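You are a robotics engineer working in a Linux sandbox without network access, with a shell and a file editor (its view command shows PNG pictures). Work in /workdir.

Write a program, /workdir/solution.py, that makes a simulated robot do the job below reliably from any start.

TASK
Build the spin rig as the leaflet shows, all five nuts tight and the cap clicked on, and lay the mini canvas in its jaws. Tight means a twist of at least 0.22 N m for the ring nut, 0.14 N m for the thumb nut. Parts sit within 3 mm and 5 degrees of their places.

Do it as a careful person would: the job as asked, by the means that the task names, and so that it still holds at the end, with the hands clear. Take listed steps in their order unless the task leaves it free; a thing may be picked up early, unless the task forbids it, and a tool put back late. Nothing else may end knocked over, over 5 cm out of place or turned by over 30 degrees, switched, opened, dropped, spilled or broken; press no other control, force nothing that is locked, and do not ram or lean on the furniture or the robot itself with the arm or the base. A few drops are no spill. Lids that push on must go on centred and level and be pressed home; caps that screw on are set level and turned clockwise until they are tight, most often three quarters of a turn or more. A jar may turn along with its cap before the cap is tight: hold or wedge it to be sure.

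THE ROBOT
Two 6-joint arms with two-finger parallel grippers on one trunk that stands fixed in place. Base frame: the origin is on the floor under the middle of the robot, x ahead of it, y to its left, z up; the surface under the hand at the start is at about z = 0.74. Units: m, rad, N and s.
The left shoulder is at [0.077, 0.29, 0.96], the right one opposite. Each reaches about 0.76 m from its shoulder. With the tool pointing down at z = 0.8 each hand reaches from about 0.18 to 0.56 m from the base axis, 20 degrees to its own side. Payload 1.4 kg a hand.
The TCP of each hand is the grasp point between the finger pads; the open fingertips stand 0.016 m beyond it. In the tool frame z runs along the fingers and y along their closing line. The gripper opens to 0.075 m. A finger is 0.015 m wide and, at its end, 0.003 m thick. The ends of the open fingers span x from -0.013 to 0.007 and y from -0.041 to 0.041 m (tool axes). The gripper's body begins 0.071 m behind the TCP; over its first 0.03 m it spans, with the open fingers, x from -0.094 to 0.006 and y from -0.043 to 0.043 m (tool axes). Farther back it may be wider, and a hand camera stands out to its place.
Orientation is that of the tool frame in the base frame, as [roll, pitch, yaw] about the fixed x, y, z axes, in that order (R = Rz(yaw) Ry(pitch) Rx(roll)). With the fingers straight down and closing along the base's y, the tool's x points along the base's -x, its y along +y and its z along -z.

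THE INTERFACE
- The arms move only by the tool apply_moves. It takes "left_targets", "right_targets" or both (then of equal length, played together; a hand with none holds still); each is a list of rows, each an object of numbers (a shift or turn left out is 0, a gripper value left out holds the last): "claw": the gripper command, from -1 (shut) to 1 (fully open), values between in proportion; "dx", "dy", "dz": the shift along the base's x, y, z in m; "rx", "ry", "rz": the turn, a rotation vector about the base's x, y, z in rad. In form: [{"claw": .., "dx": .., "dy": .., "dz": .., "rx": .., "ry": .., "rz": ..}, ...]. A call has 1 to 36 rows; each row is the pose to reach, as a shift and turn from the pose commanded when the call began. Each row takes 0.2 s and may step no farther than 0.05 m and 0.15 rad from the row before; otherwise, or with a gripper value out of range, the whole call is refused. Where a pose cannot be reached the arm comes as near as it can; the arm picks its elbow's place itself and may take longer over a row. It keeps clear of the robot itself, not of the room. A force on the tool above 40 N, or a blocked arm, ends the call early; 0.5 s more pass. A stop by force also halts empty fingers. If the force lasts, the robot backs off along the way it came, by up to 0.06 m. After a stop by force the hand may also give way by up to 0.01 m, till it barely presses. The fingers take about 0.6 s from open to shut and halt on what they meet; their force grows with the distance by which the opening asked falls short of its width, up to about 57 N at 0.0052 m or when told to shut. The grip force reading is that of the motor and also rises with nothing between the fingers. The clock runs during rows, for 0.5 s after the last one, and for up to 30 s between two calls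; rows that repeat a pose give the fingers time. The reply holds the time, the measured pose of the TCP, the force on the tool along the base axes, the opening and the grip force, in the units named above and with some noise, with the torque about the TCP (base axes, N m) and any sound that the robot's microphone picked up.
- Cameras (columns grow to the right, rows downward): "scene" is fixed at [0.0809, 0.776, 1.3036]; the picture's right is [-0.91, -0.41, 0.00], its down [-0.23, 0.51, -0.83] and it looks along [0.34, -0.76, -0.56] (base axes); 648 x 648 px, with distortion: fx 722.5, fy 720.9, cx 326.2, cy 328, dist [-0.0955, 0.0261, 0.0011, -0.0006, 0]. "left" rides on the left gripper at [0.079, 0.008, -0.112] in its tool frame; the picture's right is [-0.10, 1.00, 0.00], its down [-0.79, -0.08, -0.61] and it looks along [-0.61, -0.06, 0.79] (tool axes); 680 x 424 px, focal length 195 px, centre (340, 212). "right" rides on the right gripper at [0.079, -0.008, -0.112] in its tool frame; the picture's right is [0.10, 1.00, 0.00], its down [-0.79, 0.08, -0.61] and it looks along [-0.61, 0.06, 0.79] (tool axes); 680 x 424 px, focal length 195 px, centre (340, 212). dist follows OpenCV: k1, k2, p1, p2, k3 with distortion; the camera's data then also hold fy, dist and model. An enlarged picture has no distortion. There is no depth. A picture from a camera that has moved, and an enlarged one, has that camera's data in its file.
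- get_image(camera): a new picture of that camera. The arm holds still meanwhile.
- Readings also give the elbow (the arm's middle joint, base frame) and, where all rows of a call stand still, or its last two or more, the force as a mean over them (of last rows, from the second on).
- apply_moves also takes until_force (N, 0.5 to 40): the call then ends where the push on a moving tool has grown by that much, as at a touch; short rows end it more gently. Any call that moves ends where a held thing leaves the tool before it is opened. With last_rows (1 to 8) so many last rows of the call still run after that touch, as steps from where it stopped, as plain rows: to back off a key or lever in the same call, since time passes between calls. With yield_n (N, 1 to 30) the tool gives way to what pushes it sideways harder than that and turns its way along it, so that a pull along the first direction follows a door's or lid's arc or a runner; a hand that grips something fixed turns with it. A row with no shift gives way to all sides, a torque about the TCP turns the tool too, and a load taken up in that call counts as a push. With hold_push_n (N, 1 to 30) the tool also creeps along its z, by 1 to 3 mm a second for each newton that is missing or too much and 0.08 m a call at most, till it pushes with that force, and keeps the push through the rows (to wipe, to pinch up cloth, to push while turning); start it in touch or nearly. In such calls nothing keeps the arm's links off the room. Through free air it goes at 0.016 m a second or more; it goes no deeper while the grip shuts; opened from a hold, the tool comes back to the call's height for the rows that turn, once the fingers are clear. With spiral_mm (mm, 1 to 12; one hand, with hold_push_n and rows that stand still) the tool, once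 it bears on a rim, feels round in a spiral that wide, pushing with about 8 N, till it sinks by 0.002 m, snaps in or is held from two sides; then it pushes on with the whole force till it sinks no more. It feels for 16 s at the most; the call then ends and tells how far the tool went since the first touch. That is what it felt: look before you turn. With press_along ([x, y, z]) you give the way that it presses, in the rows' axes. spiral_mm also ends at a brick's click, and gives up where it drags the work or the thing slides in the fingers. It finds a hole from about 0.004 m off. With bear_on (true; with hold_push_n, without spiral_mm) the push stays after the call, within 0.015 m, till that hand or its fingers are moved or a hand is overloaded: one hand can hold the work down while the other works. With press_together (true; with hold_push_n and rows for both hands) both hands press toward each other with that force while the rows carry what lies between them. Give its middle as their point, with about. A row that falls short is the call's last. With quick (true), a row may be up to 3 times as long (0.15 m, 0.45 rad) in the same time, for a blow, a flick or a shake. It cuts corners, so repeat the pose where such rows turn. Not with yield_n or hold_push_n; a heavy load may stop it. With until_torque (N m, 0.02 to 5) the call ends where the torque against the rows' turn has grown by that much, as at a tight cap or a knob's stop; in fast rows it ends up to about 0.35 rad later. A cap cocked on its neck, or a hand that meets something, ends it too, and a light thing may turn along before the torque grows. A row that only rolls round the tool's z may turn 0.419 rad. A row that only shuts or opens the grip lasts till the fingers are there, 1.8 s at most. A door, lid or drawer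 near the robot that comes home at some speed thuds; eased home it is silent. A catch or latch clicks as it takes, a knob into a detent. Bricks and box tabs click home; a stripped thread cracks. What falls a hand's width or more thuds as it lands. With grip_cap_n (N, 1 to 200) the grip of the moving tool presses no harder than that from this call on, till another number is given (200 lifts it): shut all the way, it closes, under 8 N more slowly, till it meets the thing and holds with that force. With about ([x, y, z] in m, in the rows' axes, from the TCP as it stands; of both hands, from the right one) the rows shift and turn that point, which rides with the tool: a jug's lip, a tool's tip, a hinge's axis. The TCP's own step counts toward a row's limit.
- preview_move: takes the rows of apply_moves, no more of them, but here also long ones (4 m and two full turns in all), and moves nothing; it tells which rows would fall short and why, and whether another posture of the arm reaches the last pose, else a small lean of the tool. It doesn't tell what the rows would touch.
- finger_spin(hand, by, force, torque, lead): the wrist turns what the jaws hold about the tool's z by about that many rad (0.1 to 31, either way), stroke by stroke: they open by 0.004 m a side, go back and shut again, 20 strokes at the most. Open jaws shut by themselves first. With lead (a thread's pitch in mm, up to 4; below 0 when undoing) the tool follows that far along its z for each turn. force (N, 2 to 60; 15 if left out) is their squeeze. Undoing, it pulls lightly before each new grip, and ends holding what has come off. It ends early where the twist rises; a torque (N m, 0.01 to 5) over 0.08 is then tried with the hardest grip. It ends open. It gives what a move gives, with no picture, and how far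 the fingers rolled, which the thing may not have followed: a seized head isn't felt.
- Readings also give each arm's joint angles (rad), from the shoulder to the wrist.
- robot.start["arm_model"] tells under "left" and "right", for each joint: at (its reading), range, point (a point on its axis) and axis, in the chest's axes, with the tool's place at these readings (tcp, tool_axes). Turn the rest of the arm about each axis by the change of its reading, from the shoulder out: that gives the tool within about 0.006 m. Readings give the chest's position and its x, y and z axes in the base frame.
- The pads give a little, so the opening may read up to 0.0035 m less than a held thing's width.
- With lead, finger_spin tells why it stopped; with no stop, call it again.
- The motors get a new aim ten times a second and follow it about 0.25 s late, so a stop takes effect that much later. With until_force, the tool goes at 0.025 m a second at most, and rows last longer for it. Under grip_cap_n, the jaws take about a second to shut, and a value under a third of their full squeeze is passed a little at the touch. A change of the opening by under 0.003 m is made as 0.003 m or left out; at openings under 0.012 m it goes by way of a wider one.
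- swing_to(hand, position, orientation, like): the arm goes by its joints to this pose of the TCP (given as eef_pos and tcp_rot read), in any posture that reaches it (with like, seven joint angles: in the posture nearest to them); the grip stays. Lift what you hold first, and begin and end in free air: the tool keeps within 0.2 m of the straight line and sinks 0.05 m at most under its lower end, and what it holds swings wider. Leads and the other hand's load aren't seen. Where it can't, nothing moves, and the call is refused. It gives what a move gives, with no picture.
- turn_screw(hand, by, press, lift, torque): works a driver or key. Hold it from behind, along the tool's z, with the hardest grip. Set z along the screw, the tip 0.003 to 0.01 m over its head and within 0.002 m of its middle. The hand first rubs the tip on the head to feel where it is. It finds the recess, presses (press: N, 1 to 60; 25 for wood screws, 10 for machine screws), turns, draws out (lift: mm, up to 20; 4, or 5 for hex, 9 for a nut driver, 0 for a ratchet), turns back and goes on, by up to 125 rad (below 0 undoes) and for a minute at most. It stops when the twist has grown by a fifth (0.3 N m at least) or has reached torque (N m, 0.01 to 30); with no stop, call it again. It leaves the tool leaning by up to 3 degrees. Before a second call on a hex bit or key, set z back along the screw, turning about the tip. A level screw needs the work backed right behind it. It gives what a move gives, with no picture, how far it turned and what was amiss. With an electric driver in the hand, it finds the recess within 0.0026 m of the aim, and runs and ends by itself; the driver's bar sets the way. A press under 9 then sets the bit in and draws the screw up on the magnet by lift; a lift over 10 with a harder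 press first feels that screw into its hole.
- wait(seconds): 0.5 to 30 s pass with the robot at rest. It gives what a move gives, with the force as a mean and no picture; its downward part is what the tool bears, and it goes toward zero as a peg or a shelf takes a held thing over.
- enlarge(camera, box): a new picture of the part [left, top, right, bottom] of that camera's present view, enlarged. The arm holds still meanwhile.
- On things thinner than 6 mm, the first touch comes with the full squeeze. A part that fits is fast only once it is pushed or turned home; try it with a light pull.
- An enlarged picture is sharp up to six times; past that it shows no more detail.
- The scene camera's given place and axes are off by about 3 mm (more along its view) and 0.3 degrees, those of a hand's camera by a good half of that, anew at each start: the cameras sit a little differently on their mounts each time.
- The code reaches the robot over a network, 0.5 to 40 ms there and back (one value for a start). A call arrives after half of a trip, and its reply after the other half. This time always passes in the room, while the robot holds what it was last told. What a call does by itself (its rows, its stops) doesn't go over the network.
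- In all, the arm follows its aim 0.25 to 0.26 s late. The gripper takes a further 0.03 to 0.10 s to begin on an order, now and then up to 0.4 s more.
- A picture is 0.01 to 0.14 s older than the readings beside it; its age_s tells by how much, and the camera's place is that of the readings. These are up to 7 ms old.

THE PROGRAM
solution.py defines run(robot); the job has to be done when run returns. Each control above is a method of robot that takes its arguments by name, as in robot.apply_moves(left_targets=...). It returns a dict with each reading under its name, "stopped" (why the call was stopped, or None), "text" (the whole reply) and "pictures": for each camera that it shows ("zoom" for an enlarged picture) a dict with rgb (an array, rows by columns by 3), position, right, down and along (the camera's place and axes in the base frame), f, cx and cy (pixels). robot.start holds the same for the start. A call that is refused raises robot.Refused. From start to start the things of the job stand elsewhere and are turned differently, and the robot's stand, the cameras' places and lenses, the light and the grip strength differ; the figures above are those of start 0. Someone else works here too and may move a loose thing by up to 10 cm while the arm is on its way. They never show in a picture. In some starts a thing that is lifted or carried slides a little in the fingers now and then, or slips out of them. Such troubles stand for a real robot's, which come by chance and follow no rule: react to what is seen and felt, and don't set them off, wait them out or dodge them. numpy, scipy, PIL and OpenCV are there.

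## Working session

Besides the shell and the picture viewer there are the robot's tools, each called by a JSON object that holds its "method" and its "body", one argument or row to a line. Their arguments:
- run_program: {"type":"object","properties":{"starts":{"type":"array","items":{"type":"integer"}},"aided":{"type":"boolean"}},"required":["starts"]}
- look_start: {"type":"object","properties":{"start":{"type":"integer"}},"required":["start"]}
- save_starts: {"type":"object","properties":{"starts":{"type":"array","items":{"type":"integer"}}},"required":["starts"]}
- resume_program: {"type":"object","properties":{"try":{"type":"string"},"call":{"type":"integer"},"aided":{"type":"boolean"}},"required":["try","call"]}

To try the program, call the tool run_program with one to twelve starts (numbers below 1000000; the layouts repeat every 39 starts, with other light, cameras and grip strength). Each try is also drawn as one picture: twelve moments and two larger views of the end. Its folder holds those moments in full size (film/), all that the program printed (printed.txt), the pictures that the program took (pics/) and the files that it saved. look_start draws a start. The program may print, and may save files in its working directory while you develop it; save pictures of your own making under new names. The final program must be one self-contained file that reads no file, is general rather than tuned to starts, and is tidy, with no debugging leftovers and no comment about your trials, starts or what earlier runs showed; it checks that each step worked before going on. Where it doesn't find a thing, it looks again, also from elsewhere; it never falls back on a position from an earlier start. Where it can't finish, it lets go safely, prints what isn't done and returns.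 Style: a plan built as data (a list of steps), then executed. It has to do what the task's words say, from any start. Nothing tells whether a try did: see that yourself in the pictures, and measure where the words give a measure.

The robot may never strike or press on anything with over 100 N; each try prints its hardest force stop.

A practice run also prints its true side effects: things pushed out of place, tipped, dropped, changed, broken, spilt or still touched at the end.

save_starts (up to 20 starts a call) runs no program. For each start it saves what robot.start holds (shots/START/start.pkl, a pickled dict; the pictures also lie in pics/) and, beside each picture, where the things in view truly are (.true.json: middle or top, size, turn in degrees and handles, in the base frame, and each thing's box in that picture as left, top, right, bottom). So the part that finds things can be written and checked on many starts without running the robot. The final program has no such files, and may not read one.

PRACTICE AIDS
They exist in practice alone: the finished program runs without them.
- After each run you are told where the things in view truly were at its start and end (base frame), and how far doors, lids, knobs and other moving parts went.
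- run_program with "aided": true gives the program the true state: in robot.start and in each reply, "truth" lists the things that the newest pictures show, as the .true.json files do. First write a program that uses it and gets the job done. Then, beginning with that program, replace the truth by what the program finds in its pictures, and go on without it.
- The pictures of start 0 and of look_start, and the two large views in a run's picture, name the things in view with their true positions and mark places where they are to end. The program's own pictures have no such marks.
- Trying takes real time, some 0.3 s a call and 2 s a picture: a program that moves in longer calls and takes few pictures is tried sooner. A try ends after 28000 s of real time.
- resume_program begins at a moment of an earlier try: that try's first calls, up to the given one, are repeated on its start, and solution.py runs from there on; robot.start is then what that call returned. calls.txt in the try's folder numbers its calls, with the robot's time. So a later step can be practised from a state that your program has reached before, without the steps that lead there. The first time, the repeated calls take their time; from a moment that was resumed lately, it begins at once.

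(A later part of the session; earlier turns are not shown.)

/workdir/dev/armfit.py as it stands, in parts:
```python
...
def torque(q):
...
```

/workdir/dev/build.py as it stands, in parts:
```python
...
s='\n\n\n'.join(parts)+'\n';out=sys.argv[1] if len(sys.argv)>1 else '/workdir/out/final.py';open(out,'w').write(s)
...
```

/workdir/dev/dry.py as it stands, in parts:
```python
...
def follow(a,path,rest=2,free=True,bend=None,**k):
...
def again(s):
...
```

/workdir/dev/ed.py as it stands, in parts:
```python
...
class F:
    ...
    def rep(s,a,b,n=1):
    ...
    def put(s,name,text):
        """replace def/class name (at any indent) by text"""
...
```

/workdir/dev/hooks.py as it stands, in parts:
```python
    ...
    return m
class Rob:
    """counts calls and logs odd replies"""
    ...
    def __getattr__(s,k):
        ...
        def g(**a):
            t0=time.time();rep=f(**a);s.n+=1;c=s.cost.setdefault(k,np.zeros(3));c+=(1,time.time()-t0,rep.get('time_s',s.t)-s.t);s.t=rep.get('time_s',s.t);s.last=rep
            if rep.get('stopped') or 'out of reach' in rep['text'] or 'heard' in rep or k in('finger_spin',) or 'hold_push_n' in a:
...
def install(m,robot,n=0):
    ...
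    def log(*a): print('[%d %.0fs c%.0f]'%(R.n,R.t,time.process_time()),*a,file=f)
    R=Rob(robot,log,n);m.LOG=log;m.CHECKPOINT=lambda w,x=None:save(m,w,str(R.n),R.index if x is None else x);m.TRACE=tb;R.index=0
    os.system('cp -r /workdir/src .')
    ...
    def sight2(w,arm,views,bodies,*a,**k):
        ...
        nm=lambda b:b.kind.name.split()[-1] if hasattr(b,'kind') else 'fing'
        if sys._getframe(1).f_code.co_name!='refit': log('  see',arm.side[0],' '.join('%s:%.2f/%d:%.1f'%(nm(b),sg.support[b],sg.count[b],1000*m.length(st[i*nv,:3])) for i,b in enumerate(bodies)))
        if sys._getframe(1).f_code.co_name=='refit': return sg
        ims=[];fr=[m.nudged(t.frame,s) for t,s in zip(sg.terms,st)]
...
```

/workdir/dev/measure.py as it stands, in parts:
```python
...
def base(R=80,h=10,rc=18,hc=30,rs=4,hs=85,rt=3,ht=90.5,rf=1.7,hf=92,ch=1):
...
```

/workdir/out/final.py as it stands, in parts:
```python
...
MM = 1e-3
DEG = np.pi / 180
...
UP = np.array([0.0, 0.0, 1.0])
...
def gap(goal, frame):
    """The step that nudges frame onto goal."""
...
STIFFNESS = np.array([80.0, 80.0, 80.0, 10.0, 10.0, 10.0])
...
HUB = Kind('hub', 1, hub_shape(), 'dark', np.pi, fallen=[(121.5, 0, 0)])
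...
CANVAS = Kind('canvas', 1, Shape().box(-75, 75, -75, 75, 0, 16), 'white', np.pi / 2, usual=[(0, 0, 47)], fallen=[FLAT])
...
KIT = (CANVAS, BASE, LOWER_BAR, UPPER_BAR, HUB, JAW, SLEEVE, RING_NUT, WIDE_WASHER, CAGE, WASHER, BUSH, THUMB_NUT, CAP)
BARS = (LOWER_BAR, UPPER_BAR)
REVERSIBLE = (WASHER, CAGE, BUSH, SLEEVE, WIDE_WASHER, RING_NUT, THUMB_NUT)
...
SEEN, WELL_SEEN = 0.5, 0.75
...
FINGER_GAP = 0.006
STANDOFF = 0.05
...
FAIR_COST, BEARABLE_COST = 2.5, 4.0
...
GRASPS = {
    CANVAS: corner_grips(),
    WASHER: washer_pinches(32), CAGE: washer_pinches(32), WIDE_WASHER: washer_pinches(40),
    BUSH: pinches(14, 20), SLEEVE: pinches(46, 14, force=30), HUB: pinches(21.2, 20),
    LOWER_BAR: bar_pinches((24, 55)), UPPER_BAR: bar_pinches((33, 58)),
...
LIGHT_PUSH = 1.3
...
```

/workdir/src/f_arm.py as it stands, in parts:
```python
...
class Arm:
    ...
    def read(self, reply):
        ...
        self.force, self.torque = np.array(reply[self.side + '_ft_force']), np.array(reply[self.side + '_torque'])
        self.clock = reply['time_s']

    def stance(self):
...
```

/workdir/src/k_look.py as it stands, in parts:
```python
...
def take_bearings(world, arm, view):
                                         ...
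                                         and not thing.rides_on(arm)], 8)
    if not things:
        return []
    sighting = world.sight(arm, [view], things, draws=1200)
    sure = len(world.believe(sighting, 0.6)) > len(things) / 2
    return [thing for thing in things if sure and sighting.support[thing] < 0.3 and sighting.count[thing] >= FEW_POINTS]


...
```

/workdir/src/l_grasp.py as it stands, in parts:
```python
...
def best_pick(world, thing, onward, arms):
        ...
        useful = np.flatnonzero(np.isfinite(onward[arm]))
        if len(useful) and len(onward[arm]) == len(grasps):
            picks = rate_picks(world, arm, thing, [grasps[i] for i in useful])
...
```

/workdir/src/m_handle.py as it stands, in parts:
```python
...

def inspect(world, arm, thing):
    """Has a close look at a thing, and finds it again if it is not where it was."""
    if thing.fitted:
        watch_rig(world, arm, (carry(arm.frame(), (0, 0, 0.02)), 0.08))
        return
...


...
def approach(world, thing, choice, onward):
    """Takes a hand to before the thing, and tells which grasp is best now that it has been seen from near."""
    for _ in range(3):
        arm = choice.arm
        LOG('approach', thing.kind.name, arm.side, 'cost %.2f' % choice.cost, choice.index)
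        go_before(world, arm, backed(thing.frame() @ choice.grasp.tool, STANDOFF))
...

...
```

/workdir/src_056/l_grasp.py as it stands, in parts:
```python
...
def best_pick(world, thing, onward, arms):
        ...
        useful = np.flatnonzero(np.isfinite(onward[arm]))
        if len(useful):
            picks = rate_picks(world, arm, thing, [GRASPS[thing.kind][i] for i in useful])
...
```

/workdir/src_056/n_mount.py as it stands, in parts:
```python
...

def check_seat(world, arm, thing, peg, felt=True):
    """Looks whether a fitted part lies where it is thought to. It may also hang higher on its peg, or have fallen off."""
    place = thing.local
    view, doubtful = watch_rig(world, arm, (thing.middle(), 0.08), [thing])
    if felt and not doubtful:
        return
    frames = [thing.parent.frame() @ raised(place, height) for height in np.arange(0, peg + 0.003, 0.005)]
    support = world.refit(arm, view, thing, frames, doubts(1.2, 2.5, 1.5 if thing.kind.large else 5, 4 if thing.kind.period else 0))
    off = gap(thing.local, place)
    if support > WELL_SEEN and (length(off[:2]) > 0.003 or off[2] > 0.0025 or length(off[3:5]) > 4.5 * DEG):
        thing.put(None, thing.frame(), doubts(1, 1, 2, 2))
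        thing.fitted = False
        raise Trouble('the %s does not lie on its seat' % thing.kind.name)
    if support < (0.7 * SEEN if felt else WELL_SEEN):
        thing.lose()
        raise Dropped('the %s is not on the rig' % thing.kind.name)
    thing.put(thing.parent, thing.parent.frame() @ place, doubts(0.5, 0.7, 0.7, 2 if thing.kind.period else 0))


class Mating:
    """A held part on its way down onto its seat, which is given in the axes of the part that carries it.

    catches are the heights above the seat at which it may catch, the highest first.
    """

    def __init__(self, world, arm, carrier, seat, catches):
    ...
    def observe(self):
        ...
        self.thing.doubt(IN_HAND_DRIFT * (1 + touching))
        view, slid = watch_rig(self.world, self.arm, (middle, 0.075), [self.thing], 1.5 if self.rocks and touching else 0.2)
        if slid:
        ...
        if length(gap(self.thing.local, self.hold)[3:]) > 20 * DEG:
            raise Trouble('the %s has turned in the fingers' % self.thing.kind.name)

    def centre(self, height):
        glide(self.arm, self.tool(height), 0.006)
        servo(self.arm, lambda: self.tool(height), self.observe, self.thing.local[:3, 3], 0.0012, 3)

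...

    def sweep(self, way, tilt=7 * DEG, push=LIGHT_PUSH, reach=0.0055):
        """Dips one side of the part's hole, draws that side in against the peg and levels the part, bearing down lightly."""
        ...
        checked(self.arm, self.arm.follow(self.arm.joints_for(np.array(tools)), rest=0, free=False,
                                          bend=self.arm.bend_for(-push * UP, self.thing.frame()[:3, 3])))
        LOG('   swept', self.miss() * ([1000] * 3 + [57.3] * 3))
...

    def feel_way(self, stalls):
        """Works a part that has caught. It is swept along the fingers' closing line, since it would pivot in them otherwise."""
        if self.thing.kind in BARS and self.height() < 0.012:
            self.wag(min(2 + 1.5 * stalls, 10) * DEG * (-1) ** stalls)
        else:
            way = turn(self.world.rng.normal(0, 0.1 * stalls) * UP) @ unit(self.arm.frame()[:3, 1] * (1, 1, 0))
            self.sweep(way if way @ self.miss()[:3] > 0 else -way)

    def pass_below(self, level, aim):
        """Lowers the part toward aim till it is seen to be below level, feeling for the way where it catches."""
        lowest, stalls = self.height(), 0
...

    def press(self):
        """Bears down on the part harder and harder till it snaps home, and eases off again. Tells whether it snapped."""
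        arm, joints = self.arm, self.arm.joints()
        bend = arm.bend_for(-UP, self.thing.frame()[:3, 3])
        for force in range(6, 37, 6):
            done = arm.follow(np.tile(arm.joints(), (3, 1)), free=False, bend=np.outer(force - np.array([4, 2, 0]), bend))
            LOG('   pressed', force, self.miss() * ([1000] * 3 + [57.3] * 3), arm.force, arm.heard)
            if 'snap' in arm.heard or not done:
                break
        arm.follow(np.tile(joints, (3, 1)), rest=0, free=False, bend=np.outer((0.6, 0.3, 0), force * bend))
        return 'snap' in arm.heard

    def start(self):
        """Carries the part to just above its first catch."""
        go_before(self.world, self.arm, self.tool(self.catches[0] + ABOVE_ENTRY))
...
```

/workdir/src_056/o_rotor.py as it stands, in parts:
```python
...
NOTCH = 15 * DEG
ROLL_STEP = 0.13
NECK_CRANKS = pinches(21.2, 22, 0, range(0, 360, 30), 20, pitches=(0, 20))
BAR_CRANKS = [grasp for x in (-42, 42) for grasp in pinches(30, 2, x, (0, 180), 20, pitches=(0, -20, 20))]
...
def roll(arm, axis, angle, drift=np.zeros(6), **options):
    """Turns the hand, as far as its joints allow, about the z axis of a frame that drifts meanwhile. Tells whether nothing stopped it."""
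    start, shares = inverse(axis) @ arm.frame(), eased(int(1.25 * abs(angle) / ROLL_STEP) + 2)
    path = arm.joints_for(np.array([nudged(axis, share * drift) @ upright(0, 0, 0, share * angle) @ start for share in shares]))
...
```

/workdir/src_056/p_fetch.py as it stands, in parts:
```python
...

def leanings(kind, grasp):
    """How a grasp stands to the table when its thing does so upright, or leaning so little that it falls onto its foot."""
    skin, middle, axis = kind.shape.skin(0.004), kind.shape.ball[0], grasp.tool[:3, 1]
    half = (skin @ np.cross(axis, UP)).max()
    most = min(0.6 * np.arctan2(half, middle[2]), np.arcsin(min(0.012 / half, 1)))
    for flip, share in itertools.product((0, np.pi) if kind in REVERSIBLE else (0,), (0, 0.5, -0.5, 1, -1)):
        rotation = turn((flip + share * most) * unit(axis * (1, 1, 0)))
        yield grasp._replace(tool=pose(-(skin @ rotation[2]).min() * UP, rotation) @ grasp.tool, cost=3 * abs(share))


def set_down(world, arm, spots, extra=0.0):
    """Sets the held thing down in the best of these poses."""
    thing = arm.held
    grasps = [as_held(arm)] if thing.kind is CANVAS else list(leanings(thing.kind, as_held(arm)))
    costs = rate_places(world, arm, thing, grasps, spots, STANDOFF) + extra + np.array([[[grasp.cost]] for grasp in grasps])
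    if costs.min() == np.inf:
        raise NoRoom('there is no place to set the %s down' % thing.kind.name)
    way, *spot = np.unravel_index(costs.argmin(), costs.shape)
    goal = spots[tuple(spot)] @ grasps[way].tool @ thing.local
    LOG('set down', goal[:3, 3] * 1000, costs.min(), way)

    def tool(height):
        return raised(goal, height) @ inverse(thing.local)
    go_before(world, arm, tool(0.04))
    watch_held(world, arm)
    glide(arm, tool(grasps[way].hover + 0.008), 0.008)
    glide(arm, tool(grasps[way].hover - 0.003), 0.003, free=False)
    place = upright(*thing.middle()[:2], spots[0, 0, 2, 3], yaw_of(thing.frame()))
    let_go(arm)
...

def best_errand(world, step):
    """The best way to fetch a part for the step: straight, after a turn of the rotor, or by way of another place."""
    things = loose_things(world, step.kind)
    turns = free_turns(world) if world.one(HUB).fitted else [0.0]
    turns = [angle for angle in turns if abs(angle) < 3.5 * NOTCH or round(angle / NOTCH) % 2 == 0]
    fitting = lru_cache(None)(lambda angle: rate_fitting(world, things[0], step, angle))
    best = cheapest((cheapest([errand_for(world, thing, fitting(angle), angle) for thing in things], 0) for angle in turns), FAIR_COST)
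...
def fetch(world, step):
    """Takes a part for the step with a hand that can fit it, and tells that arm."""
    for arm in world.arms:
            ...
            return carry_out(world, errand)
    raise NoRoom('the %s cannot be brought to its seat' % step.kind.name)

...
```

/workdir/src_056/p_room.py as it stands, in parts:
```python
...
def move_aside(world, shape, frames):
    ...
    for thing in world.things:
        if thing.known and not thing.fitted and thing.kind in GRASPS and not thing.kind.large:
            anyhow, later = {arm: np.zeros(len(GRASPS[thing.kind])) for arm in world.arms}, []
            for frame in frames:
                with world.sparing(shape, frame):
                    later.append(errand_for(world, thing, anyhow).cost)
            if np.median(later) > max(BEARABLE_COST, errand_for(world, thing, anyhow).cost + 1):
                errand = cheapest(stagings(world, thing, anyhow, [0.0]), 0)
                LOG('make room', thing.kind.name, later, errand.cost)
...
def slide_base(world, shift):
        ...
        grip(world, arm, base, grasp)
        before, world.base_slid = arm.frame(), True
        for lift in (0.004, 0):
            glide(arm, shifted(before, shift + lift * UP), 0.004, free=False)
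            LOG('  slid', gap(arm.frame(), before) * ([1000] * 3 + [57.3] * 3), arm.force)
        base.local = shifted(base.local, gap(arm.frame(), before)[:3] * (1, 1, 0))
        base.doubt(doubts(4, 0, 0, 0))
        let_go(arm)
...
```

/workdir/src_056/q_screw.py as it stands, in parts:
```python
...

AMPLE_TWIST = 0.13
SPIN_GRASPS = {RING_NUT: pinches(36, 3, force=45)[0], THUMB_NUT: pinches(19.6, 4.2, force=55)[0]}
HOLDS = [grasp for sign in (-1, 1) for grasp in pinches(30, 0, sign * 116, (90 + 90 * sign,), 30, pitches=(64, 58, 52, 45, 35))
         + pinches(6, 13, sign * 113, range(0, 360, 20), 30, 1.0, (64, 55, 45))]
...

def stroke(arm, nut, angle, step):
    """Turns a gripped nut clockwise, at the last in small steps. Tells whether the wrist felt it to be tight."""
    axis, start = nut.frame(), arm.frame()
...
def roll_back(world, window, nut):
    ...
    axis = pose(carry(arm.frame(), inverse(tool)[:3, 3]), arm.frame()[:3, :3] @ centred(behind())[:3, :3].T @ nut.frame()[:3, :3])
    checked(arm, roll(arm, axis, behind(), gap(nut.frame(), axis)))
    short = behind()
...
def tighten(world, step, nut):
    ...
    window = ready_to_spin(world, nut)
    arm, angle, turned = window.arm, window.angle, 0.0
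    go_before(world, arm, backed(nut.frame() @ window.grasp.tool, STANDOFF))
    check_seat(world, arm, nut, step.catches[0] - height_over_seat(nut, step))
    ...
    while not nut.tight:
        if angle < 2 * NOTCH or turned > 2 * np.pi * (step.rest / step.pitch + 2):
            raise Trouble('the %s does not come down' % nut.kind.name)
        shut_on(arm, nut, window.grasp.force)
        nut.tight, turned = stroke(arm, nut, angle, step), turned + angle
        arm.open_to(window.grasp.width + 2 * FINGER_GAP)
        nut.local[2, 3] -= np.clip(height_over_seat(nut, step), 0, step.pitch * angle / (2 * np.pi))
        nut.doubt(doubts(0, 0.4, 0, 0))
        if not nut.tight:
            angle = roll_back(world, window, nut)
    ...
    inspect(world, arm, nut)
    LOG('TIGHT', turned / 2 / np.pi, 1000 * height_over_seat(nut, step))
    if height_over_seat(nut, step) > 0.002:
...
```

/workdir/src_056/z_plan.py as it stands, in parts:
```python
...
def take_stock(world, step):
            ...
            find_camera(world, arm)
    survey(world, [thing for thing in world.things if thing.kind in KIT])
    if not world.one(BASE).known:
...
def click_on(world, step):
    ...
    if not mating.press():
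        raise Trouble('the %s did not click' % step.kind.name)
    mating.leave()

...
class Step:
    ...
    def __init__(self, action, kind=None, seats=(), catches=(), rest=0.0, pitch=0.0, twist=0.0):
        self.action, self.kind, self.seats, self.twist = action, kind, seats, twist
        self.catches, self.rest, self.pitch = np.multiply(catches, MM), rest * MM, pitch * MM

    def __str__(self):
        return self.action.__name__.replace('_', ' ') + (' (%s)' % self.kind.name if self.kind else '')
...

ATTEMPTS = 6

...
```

```bash
cd /workdir; python - <<'E'
import sys; sys.path.insert(0,'dev')
from ed import F
F('l_grasp').rep("if len(useful) and len(onward[arm]) == len(grasps):","if len(useful):")
f=F('m_handle')
f.rep('''    for _ in range(3):
        arm = choice.arm
''','''    for _ in range(3):
        arm, fallen = choice.arm, thing.has_fallen()
''').rep('''        inspect(world, arm, thing)
        choice = best_pick''','''        inspect(world, arm, thing)
        if thing.has_fallen() != fallen:
            raise Trouble('the %s does not lie as it did' % thing.kind.name)
        choice = best_pick''')
f=F('n_mount')
f.put('check_seat','''
def check_seat(world, arm, thing, peg, felt=True):
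    """Looks whether a fitted part lies where it is thought to. It may also hang higher on its peg, or have fallen off.

    A part that was not felt going down, and is not seen well, counts as seated only if it lies nowhere else.
    """
    carrier, place = thing.parent, thing.local
    view, doubtful = watch_rig(world, arm, (thing.middle(), 0.08), [thing])
    if felt and not doubtful:
        return
    frames = [carrier.frame() @ raised(place, height) for height in np.arange(0, peg + 0.003, 0.005)]
    support = world.refit(arm, view, thing, frames, doubts(1.2, 2.5, 1.5, 4 if thing.kind.period else 0))
    off = gap(thing.local, place)
    if support > WELL_SEEN and (length(off[:2]) > 0.003 or off[2] > 0.003 or length(off[3:5]) > 4.5 * DEG):
        thing.put(None, thing.frame(), doubts(1, 1, 2, 2))
        thing.fitted = False
        raise Trouble('the %s does not lie on its seat' % thing.kind.name)
    if support < (0.25 if felt else WELL_SEEN):
        thing.lose()
        if support > 0.4:
            survey(world, [thing], 0.8)
        if thing.known or support <= 0.4:
            raise Dropped('the %s is not on the rig' % thing.kind.name)
    thing.mount(carrier, place, doubts(0.5, 0.7, 0.7, 2 if thing.kind.period else 0))
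''')
f.rep("1.5 if self.rocks and touching else 0.2)","1.5 if self.rocks and touching else 0.35)")
f.rep('''            raise Trouble('the %s has turned in the fingers' % self.thing.kind.name)
''','''            raise Trouble('the %s has turned in the fingers' % self.thing.kind.name)
        if touching and length(self.miss()[:2]) > 0.012:
            raise Trouble('the %s has gone down beside its seat' % self.thing.kind.name)
''')
f.rep("self.thing.local[:3, 3], 0.0012, 3)","self.thing.local[:3, 3], 0.0012)")
f.put('wag','''
    def dab(self, aside):
        """Lifts the part off and sets it down again a little aside, so that it does not drag the rotor round."""
        height = self.height()
        tools = [self.tool(height + lift * MM, share * aside) for lift, share in ((2.5, 0), (4, -0.5), (4, 0.5), (3, 1), (1, 1), (-1, 1), (-3, 1))]
        checked(self.arm, self.arm.follow(self.arm.joints_for(np.array(tools)), rest=0, free=False))
        LOG('   dabbed', self.miss() * ([1000] * 3 + [57.3] * 3))
''')
f.put('feel_way','''
    def feel_way(self, stalls):
        """Works a part that has caught. It is swept along the fingers' closing line, since it would pivot in them otherwise."""
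        way = unit(self.arm.frame()[:3, 1] * (1, 1, 0))
        if self.thing.kind in BARS and self.height() < 0.012 and stalls % 4 or self.rocks and stalls % 3 != 1:
            self.dab(turn(2.4 * (stalls - 1) * UP) @ unit(self.miss()[:3] * (1, 1, 0)) * -0.0016)
        else:
            way = turn(self.world.rng.normal(0, 0.1 * stalls) * UP) @ way
            self.sweep(way if way @ self.miss()[:3] > 0 else -way, (3 if self.thing.kind.large and self.height() < 0.013 else 7) * DEG)
''')
f.rep("def sweep(self, way, tilt=7 * DEG, push=LIGHT_PUSH, reach=0.0055):","def sweep(self, way, tilt, reach=0.0055):").rep("self.arm.bend_for(-push * UP,","self.arm.bend_for(-LIGHT_PUSH * UP,")
f.put('press','''
    def press(self):
        """Bears down on the part harder and harder till it snaps home or tips, and eases off again. Tells whether it snapped."""
        arm, joints = self.arm, self.arm.joints()
        bend = arm.bend_for(-UP, self.thing.frame()[:3, 3])
        for force in range(4, 33, 4):
            before = self.miss()[:3]
            done = arm.follow(np.tile(arm.joints(), (2, 1)), rest=1, free=False, bend=np.outer((force - 2, force), bend))
            LOG('   pressed', force, self.miss() * ([1000] * 3 + [57.3] * 3), arm.force, arm.heard)
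            if 'snap' in arm.heard or not done or length(self.miss()[:3] - before) > 0.0055:
                break
        arm.follow(np.tile(joints, (3, 1)), rest=0, free=False, bend=np.outer((0.6, 0.3, 0), force * bend))
        return 'snap' in arm.heard
''')
f.put('leave','''
    def release(self, rest=0.0):
        """Lets go of the part, which lies on its seat or this high above it."""
        let_go(self.arm)
        self.thing.mount(self.carrier, raised(self.seat, rest), doubts(0.4, 0.7 if rest else 0.3, 0.5, 1.0 if self.thing.kind.period else 0))
        self.world.settle_rotor()

    def leave(self, rest=0.0):
        """Lets go of the part and looks how it lies."""
        felt = self.arm.held is not None
        self.release(rest)
        if self.thing.kind is HUB:
            scan_rotor(self.world, self.arm)
        check_seat(self.world, self.arm, self.thing, self.catches[0] - rest, felt)
        LOG('SITS', self.thing.kind.name, gap(self.thing.local, self.seat) * ([1000] * 3 + [57.3] * 3))
''')
f=F('o_rotor')
f.rep("    start, shares = inverse(axis) @ arm.frame(), eased(int(1.25 * abs(angle) / ROLL_STEP) + 2)",
      "    start, shares = inverse(axis) @ arm.frame(), eased(int(1.25 * abs(angle) / (QUICK_ROLL_STEP if options.get('quick') else ROLL_STEP)) + 2)")
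f.rep("ROLL_STEP = 0.13\n","ROLL_STEP, QUICK_ROLL_STEP = 0.13, 0.4\n")
f=F('p_fetch')
f.put('leanings','''
def leanings(kind, grasp):
    """How a grasp stands to the table when its thing does so upright, or leaning; it costs much where it may then topple."""
    skin, axis = kind.shape.skin(0.004), unit(grasp.tool[:3, 1] * (1, 1, 0))
    half = (skin @ np.cross(axis, UP)).max()
    safe = min(0.6 * np.arctan2(half, kind.shape.ball[0][2]), np.arcsin(min(0.012 / half, 1)))
    shares = (0, 0.5, -0.5, 1, -1) + (1.5, -1.5, 2.5, -2.5, 4, -4) * (kind in RIGHTING_GRASPS)
    for share, flip in itertools.product(shares, (0, np.pi) if kind in REVERSIBLE else (0,)):
        rotation = turn((flip + share * safe) * axis)
        yield grasp._replace(tool=pose(-(skin @ rotation[2]).min() * UP, rotation) @ grasp.tool, cost=3 * abs(share))


def best_landing(world, arm, spots, extra):
    """The best pose in which to set the held thing down on one of the spots, which cost this much extra, and how high to let go."""
    thing, least, landing = arm.held, np.inf, None
    for grasp in [as_held(arm)] if thing.kind is CANVAS else leanings(thing.kind, as_held(arm)):
        if grasp.cost + np.min(extra) < least:
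            costs = rate_places(world, arm, thing, [grasp], spots, STANDOFF)[0] + extra + grasp.cost
            if costs.min() < least:
                least, landing = costs.min(), (spots.reshape(-1, 4, 4)[costs.argmin()] @ grasp.tool @ thing.local, grasp.hover)
    if landing is None:
        raise NoRoom('there is no place to set the %s down' % thing.kind.name)
    LOG('set down', landing[0][:3, 3] * 1000, least, angle_between(landing[0][:3, 2], UP) / DEG)
    return landing
''')
f.put('set_down','''
def set_down(world, arm, spots, extra=0.0):
    """Sets the held thing down in the best of these poses."""
    thing, (goal, hover) = arm.held, best_landing(world, arm, spots, extra)

    def tool(height):
        return raised(goal, height) @ inverse(thing.local)
    go_before(world, arm, tool(0.04))
    watch_held(world, arm)
    if length(gap(tool(0.04), arm.frame())[3:]) > 12 * DEG:
        raise Trouble('the %s has turned in the fingers' % thing.kind.name)
    glide(arm, tool(hover + 0.008), 0.008)
    glide(arm, tool(hover - 0.003), 0.003, free=False)
    place = upright(*thing.middle()[:2], spots[0, 0, 2, 3], yaw_of(thing.frame()))
    let_go(arm)
    thing.found(place)
    inspect(world, arm, thing)
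''')
f.before('best_errand','''
def anyhow(world, thing):
    """What each grasp of a thing costs afterwards, when any will do."""
    return {arm: np.zeros(len(grasps_of(thing))) for arm in world.arms}
''')
f.rep('''    things = loose_things(world, step.kind)
''','''    loose = loose_things(world, step.kind)
    things = [thing for thing in loose if not thing.has_fallen()]
''').rep('''    fitting = lru_cache''','''    if not things:
        spots = [free_spots(world, loose[0], 8)]
        return cheapest((errand_for(world, loose[0], anyhow(world, loose[0]), angle, spots) for angle in turns), BEARABLE_COST)
    fitting = lru_cache''')
f.rep('''    raise NoRoom('the %s cannot be brought to its seat' % step.kind.name)''','''    if world.arms[0].caution < 0.3:
        for thing in loose_things(world, step.kind):
            thing.lose()
    raise NoRoom('the %s cannot be brought to its seat' % step.kind.name)''')
f.rep('''"""Takes a part for the step with a hand that can fit it, and tells that arm."""''','''"""Takes a part for the step with a hand that can fit it, and tells that arm. Parts that stay out of reach are looked for anew."""''')
f=F('p_room')
f.rep('''        if thing.known and not thing.fitted and thing.kind in GRASPS and not thing.kind.large:
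            anyhow, later = {arm: np.zeros(len(GRASPS[thing.kind])) for arm in world.arms}, []''','''        if thing.known and not thing.fitted and thing.kind in GRASPS and not thing.kind.large and not thing.has_fallen():
            onward, later = anyhow(world, thing), []''')
f.rep("thing, anyhow)","thing, onward)",2).rep("thing, anyhow, [0.0]","thing, onward, [0.0]")
f.rep('''        before, world.base_slid = arm.frame(), True
        for lift in (0.004, 0):
            glide(arm, shifted(before, shift + lift * UP), 0.004, free=False)
            LOG('  slid', gap(arm.frame(), before) * ([1000] * 3 + [57.3] * 3), arm.force)
        base.local = shifted(base.local, gap(arm.frame(), before)[:3] * (1, 1, 0))
''','''        before, world.base_slid, aim, slid = arm.frame(), True, np.zeros(3), np.zeros(3)
        for _ in range(2):
            aim += shift - slid
            glide(arm, shifted(before, aim + 0.004 * UP), 0.004, free=False)
            slid = gap(arm.frame(), before)[:3] * (1, 1, 0)
            LOG('  slid', gap(arm.frame(), before) * ([1000] * 3 + [57.3] * 3), arm.force)
        glide(arm, shifted(before, 0.95 * slid), 0.004, free=False)
        base.local = shifted(base.local, 0.95 * slid)
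''')
f=F('q_screw')
f.rep("AMPLE_TWIST = 0.13\n","AMPLE_TWIST = 0.13\nRUNNING_GRIP = 25\n")
f.put('stroke','''
def run_down(arm, nut, angle, step, **options):
    """Turns a gripped nut clockwise and follows it down, bearing on it till its thread has caught. Tells whether nothing stopped it."""
    return roll(arm, nut.frame(), -angle, np.r_[-step.pitch * angle / (2 * np.pi) * UP, 0, 0, 0], free=False,
                bend=arm.bend_for(-1.0 * (nut.screwed < 4) * UP, nut.middle()), **options)


def wring(arm, nut, angle, step):
    """Turns a gripped nut till it resists, and then on in small steps. Tells whether the wrist felt it to be tight."""
    axis, start = nut.frame(), arm.frame()
    friction = arm.friction.terms[5, 2] * STIFFNESS[5]
    ran = run_down(arm, nut, angle, step, rest=1, until_torque=0.1)
    done, held, twists = 2 - wrap(yaw_of(arm.frame() @ inverse(start)) + 2), inverse(axis) @ arm.frame(), [0, 0]
    LOG('  stroke %.0f of %.0f' % (done / DEG, angle / DEG), 'Tz %.2f %.2f' % (arm.torque[2], friction), 'h %.1f' % (1000 * height_over_seat(nut, step)), 'total %.0f' % ((nut.screwed + done) / DEG))
    for more in np.arange(2 * DEG, 0 if ran else min(angle - done, 40 * DEG), 2 * DEG):
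        checked(arm, arm.follow(arm.joints_for(axis @ upright(0, 0, 0, -more) @ held)[None], rest=1, free=False))
        twists.append(arm.torque[2] - friction)
        if min(twists[-2:]) > step.twist + AMPLE_TWIST:
            break
    LOG('    twist', np.round(twists, 2).tolist()) if not ran else None
    return sorted(twists)[-2] > step.twist + (AMPLE_TWIST if len(twists) < 18 else AMPLE_TWIST / 2)


def stroke(arm, nut, angle, step):
    """Grips a nut, turns it and lets go: briskly while it is well above its seat, else feeling for it to come tight."""
    brisk = nut.screwed + angle < step.thread - 0.9
    shut_on(arm, nut, RUNNING_GRIP if brisk else arm.grasp.force)
    if brisk:
        checked(arm, run_down(arm, nut, angle, step, rest=0, quick=True))
        LOG('  brisk %.0f' % (angle / DEG), 'Tz %.2f' % arm.torque[2], 'h %.1f' % (1000 * height_over_seat(nut, step)), arm.force, 'w %.1f' % (1000 * arm.opening))
    else:
        nut.tight = wring(arm, nut, angle, step)
    arm.open_to(arm.grasp.width + 2 * FINGER_GAP)
    nut.screwed += angle
    nut.local = raised(nut.local, -np.clip(height_over_seat(nut, step), 0, step.pitch * angle / (2 * np.pi)))
    nut.doubt(doubts(0, 0.25, 0, 0))
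''')
f.rep("roll(arm, axis, behind(), gap(nut.frame(), axis)))","roll(arm, axis, behind(), gap(nut.frame(), axis), quick=True))")
f.rep("    arm, angle, turned = window.arm, window.angle, 0.0\n","    arm, angle, most = window.arm, window.angle, max(nut.screwed, step.thread) + 4 * np.pi\n")
f.rep("turned > 2 * np.pi * (step.rest / step.pitch + 2)","nut.screwed > most")
f.rep('''        shut_on(arm, nut, window.grasp.force)
        nut.tight, turned = stroke(arm, nut, angle, step), turned + angle
        arm.open_to(window.grasp.width + 2 * FINGER_GAP)
        nut.local[2, 3] -= np.clip(height_over_seat(nut, step), 0, step.pitch * angle / (2 * np.pi))
        nut.doubt(doubts(0, 0.4, 0, 0))
''','''        stroke(arm, nut, angle, step)
''').rep("LOG('TIGHT', turned / 2","LOG('TIGHT', nut.screwed / 2")
f=F('z_plan')
f.rep("if thing.kind in KIT])","if thing.kind in KIT], 0.76)")
f.rep("""        raise Trouble('the %s did not click' % step.kind.name)
    mating.leave()""","""        raise Trouble('the %s did not click' % step.kind.name)
    mating.release()""")
f.rep("rest * MM, pitch * MM\n","rest * MM, pitch * MM\n        self.thread = 2 * np.pi * rest / pitch if pitch else 0.0\n")
f.rep("ATTEMPTS = 6","ATTEMPTS = 8")
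F('f_arm').rep("        self.clock = reply['time_s']\n","")
# hooks
f=F('dev/hooks.py')
f.rep("class Rob:","T0=time.time();CAP_S=[3*3600]\nclass TimeUp(Exception): pass\nclass Rob:")
f.rep("            t0=time.time();rep=f(**a);s.n+=1;","""            if time.time()-T0>CAP_S[0]: raise TimeUp()
            t0=time.time()
            try: rep=f(**a)
            except s.Refused as e: pickle.dump((k,a,str(e)),open('replies.pkl','ab'));raise
            pickle.dump((k,a,dict(rep,real=time.time()-t0,pictures={n:{x:v for x,v in p.items() if x!='rgb'} for n,p in rep.get('pictures',{}).items()})),open('replies.pkl','ab'))
            s.n+=1;""")
f.rep("    R=Rob(robot,log,n);","    pickle.dump(robot.start,open('start.pkl','wb'))\n    R=Rob(robot,log,n);")
f.rep("f_code.co_name!='refit'","f_code.co_name!='trial'").rep("f_code.co_name=='refit'","f_code.co_name=='trial'")
E
python dev/build.py /tmp/s.py; cat dev/dry.py dev/off.py
```

```text
unused {'righting_grasps', 'finger_shape', 'angle_between'} [] 2770 lines
"""dry run of the planner with ideal motion and sight: dry.py LAYOUT..."""
import sys,json,glob,time,os; sys.path.insert(0,'/workdir/dev')
from chk import *
import pickle
NAMES={'round rig base':BASE,'bearing washer':WASHER,'ball cage':CAGE,'splash sleeve':SLEEVE,'bronze bush':BUSH,'rig hub':HUB,'lower cross bar':LOWER_BAR,'upper cross bar':UPPER_BAR,'wide clamp washer':WIDE_WASHER,'canvas jaw':JAW,'mini canvas':CANVAS,'ring nut':RING_NUT}
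class Rob:
    class Refused(Exception): pass
    start=pickle.load(open('/workdir/shots/0/start.pkl','rb'));n=0
S={'t':0,'pics':0,'hits':[],'w':None}
def follow(a,path,rest=2,free=True,bend=None,**k):
    w=S['w'];path=np.asarray(path);S['t']+=0.2*(len(path)+rest)+.5;who=[sys._getframe(i).f_code.co_name for i in (1,2,3)]
    lee=a.leeway(path).min()
    if lee<0: S['hits'].append('%s LIMIT %.2f %s'%(S['i'],lee,who[1]))
    if 'travel' not in who and who[:2]!=['roll','turn_rotor']:
        near=[t for t in w.things if t.known and t.shape.distance(carry(inverse(t.frame())@a.frame(),[(0,0,PAD_POINT)]))[0]<.002]
        r=hand_room(a,path[::2],a.opening,obstacles(w,a,near)+arm_solids(w,a.partner)).min()
        if r<-0.0019: S['hits'].append('%s hit %.0f %s'%(S['i'],r*1000,who[1]))
    q=a.in_range(path[-1],0);a.take_stance(q-a.twist(q),np.zeros(6),a.opening);return True
def fingers(a,**k):
    S['t']+=1.3;a.take_stance(a.motors,a.last_way,a.grasp.width-.001 if a.claw==-1 else (a.claw+1)/2*.075)
def picture(a,box=None): S['pics']+=1;return a.lens
def stroke2(arm,nut,angle,step):
    roll(arm,nut.frame(),-angle);return height_over_seat(nut,step)<step.pitch*angle/2/np.pi
m.Arm.follow=follow;m.Arm.work_fingers=fingers;m.Arm.picture=picture;m.stroke=stroke2
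m.World.sight=lambda w,arm,views,bodies,*a,**k:Sighting(None,None,None,None,dict.fromkeys(bodies,1.),dict.fromkeys(bodies,100))
m.World.believe=lambda w,s,*a,**k:list(s.support);m.in_sight=lambda w,a,v,things,most:things[:most]
m.scan_rotor=lambda w,a:None;m.Mating.press=lambda s:True;m.Mating.feel_height=lambda s:None
def layout(s):
    w=World(Rob());rng=np.random.default_rng(s)
    for a in w.arms: a.errors[OFFSET]=rng.normal(0,1,6)*[.008,.012,.015,.04,.04,.05];a.known=None
    L=pickle.load(open('/workdir/out/layouts.pkl','rb'))[s]
    for t,(name,fr) in zip(w.things,L):
        assert t.kind.name==name
        if fr is not None: t.found(fr)
    return w
def one(s,first=1,w=None):
    f=open('/workdir/out/dry/%d.txt'%s,'w',buffering=1);tr=[]
    def log(*a):
        print('[%.0fs c%.0f]'%(S['t'],time.process_time()-c0),*a,file=f)
        if a[0]=='TROUBLE': tr.append('%d %s'%(S['i'],a[1].split("'")[1]))
        if a[0].startswith(('set down','turn rotor')): marks.append('%s%d'%(a[0][0],S['i']))
    m.LOG=log;m.CHECKPOINT=lambda *a:None;m.TRACE=hooks.tb;m.print=lambda *a:None;m.ATTEMPTS=4;c0=time.process_time();marks=[]
    S.update(t=0,pics=0,hits=[],i=0);w=S['w']=w or layout(s);res='OK'
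    try:
        for a in w.arms: park(w,a)
        for i,step in list(enumerate(PLAN+[STAND_BACK]))[first:]:
            S['i']=i;log('STEP',i,step);os.chdir('/workdir/out/dry');hooks.save(m,w,'%d'%s,i)
            if not m.accomplish(w,step): res='FAILED %d %s'%(i,step);break
    except Exception: res='CRASH '+hooks.tb()
    return '%d %s %.0fs pics %d cpu %.0f %s | %s | %s'%(s,res,S['t'],S['pics'],time.process_time()-c0,' '.join(marks),'; '.join(dict.fromkeys(tr)),'; '.join(dict.fromkeys(S['hits']))[:200])
def saved(s): return hooks.restore(m,Rob(),'/workdir/out/dry/state_%d.pkl'%s)
def again(s):
    w,i=saved(s);return one(s,i,w)
if __name__=='__main__':
    from multiprocessing import Pool
    os.makedirs('/workdir/out/dry',exist_ok=True);ag=sys.argv[1]=='again'
    for l in Pool(2).imap(again if ag else one,[int(a) for a in sys.argv[1+ag:]]): print(l,flush=True)
"""offline: restore a checkpoint without a robot"""
import sys,glob; sys.path.insert(0,'/workdir/dev')
import hooks,lib
m=hooks.module();globals().update({k:v for k,v in m.__dict__.items() if not k.startswith('__')})
m.LOG=print
class Fake: n=0
def state(path): return hooks.restore(m,Fake(),glob.glob('/workdir/runs/'+path)[0])
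def pic(path): return View.of(lib.loadpic(glob.glob('/workdir/runs/'+path)[0]))
def why(w,arm,tool,opening,solids=None):
    """limiting factor of one hand pose"""
    q=arm.joints_for(tool)[None];o=[]
    if arm.leeway(q)[0]<.03: mo=q[0]-arm.errors[OFFSET];return 'j%d'%(1+np.minimum(mo-JOINT_LOW,JOINT_HIGH-mo).argmin())
    names={id(k.shape):k.name for k in KIT+FURNITURE};solids=solids or obstacles(w,arm)
    for n,mv in zip('fore wrist palm cam fing root fing root'.split(),hand_movers(link_frames(arm.side,q),arm.tool_at(q),opening)):
        if room([mv],TRUNK[1:])[0]<=0: o.append(n+'-floor')
        o+=[n+'-'+names.get(id(s[0]),'robot') for s in solids if room([mv],[s],False)[0]<=0]
    return o[0] if o else ('ok' if hand_room(arm,q,opening,solids)[0]>0 else 'read-trunk')
def plan_view(w,extra=(),sc=900):
    im=np.full((int(.85*sc),int(1.3*sc),3),255,np.uint8)
    def dots(P,c):
        for p in P: cv2.circle(im,(int((.7-p[1])*sc),int((.9-p[0])*sc)),1,c,-1)
    dots(PLATFORM.skin(.02),(160,160,160))
    for i,t in enumerate(w.things):
        if t.known: dots(carry(t.frame(),t.shape.skin(.012 if t.kind is STAND else .004)),{'yellow':(0,180,220),'blue':(220,60,0),'red':(0,0,220),'dark':(40,40,40),'white':(200,200,150)}.get(t.kind.colour,(130,130,130)))
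    for shape,fr in extra: dots(carry(fr,shape.skin(.012)),(0,160,0))
    return im
```

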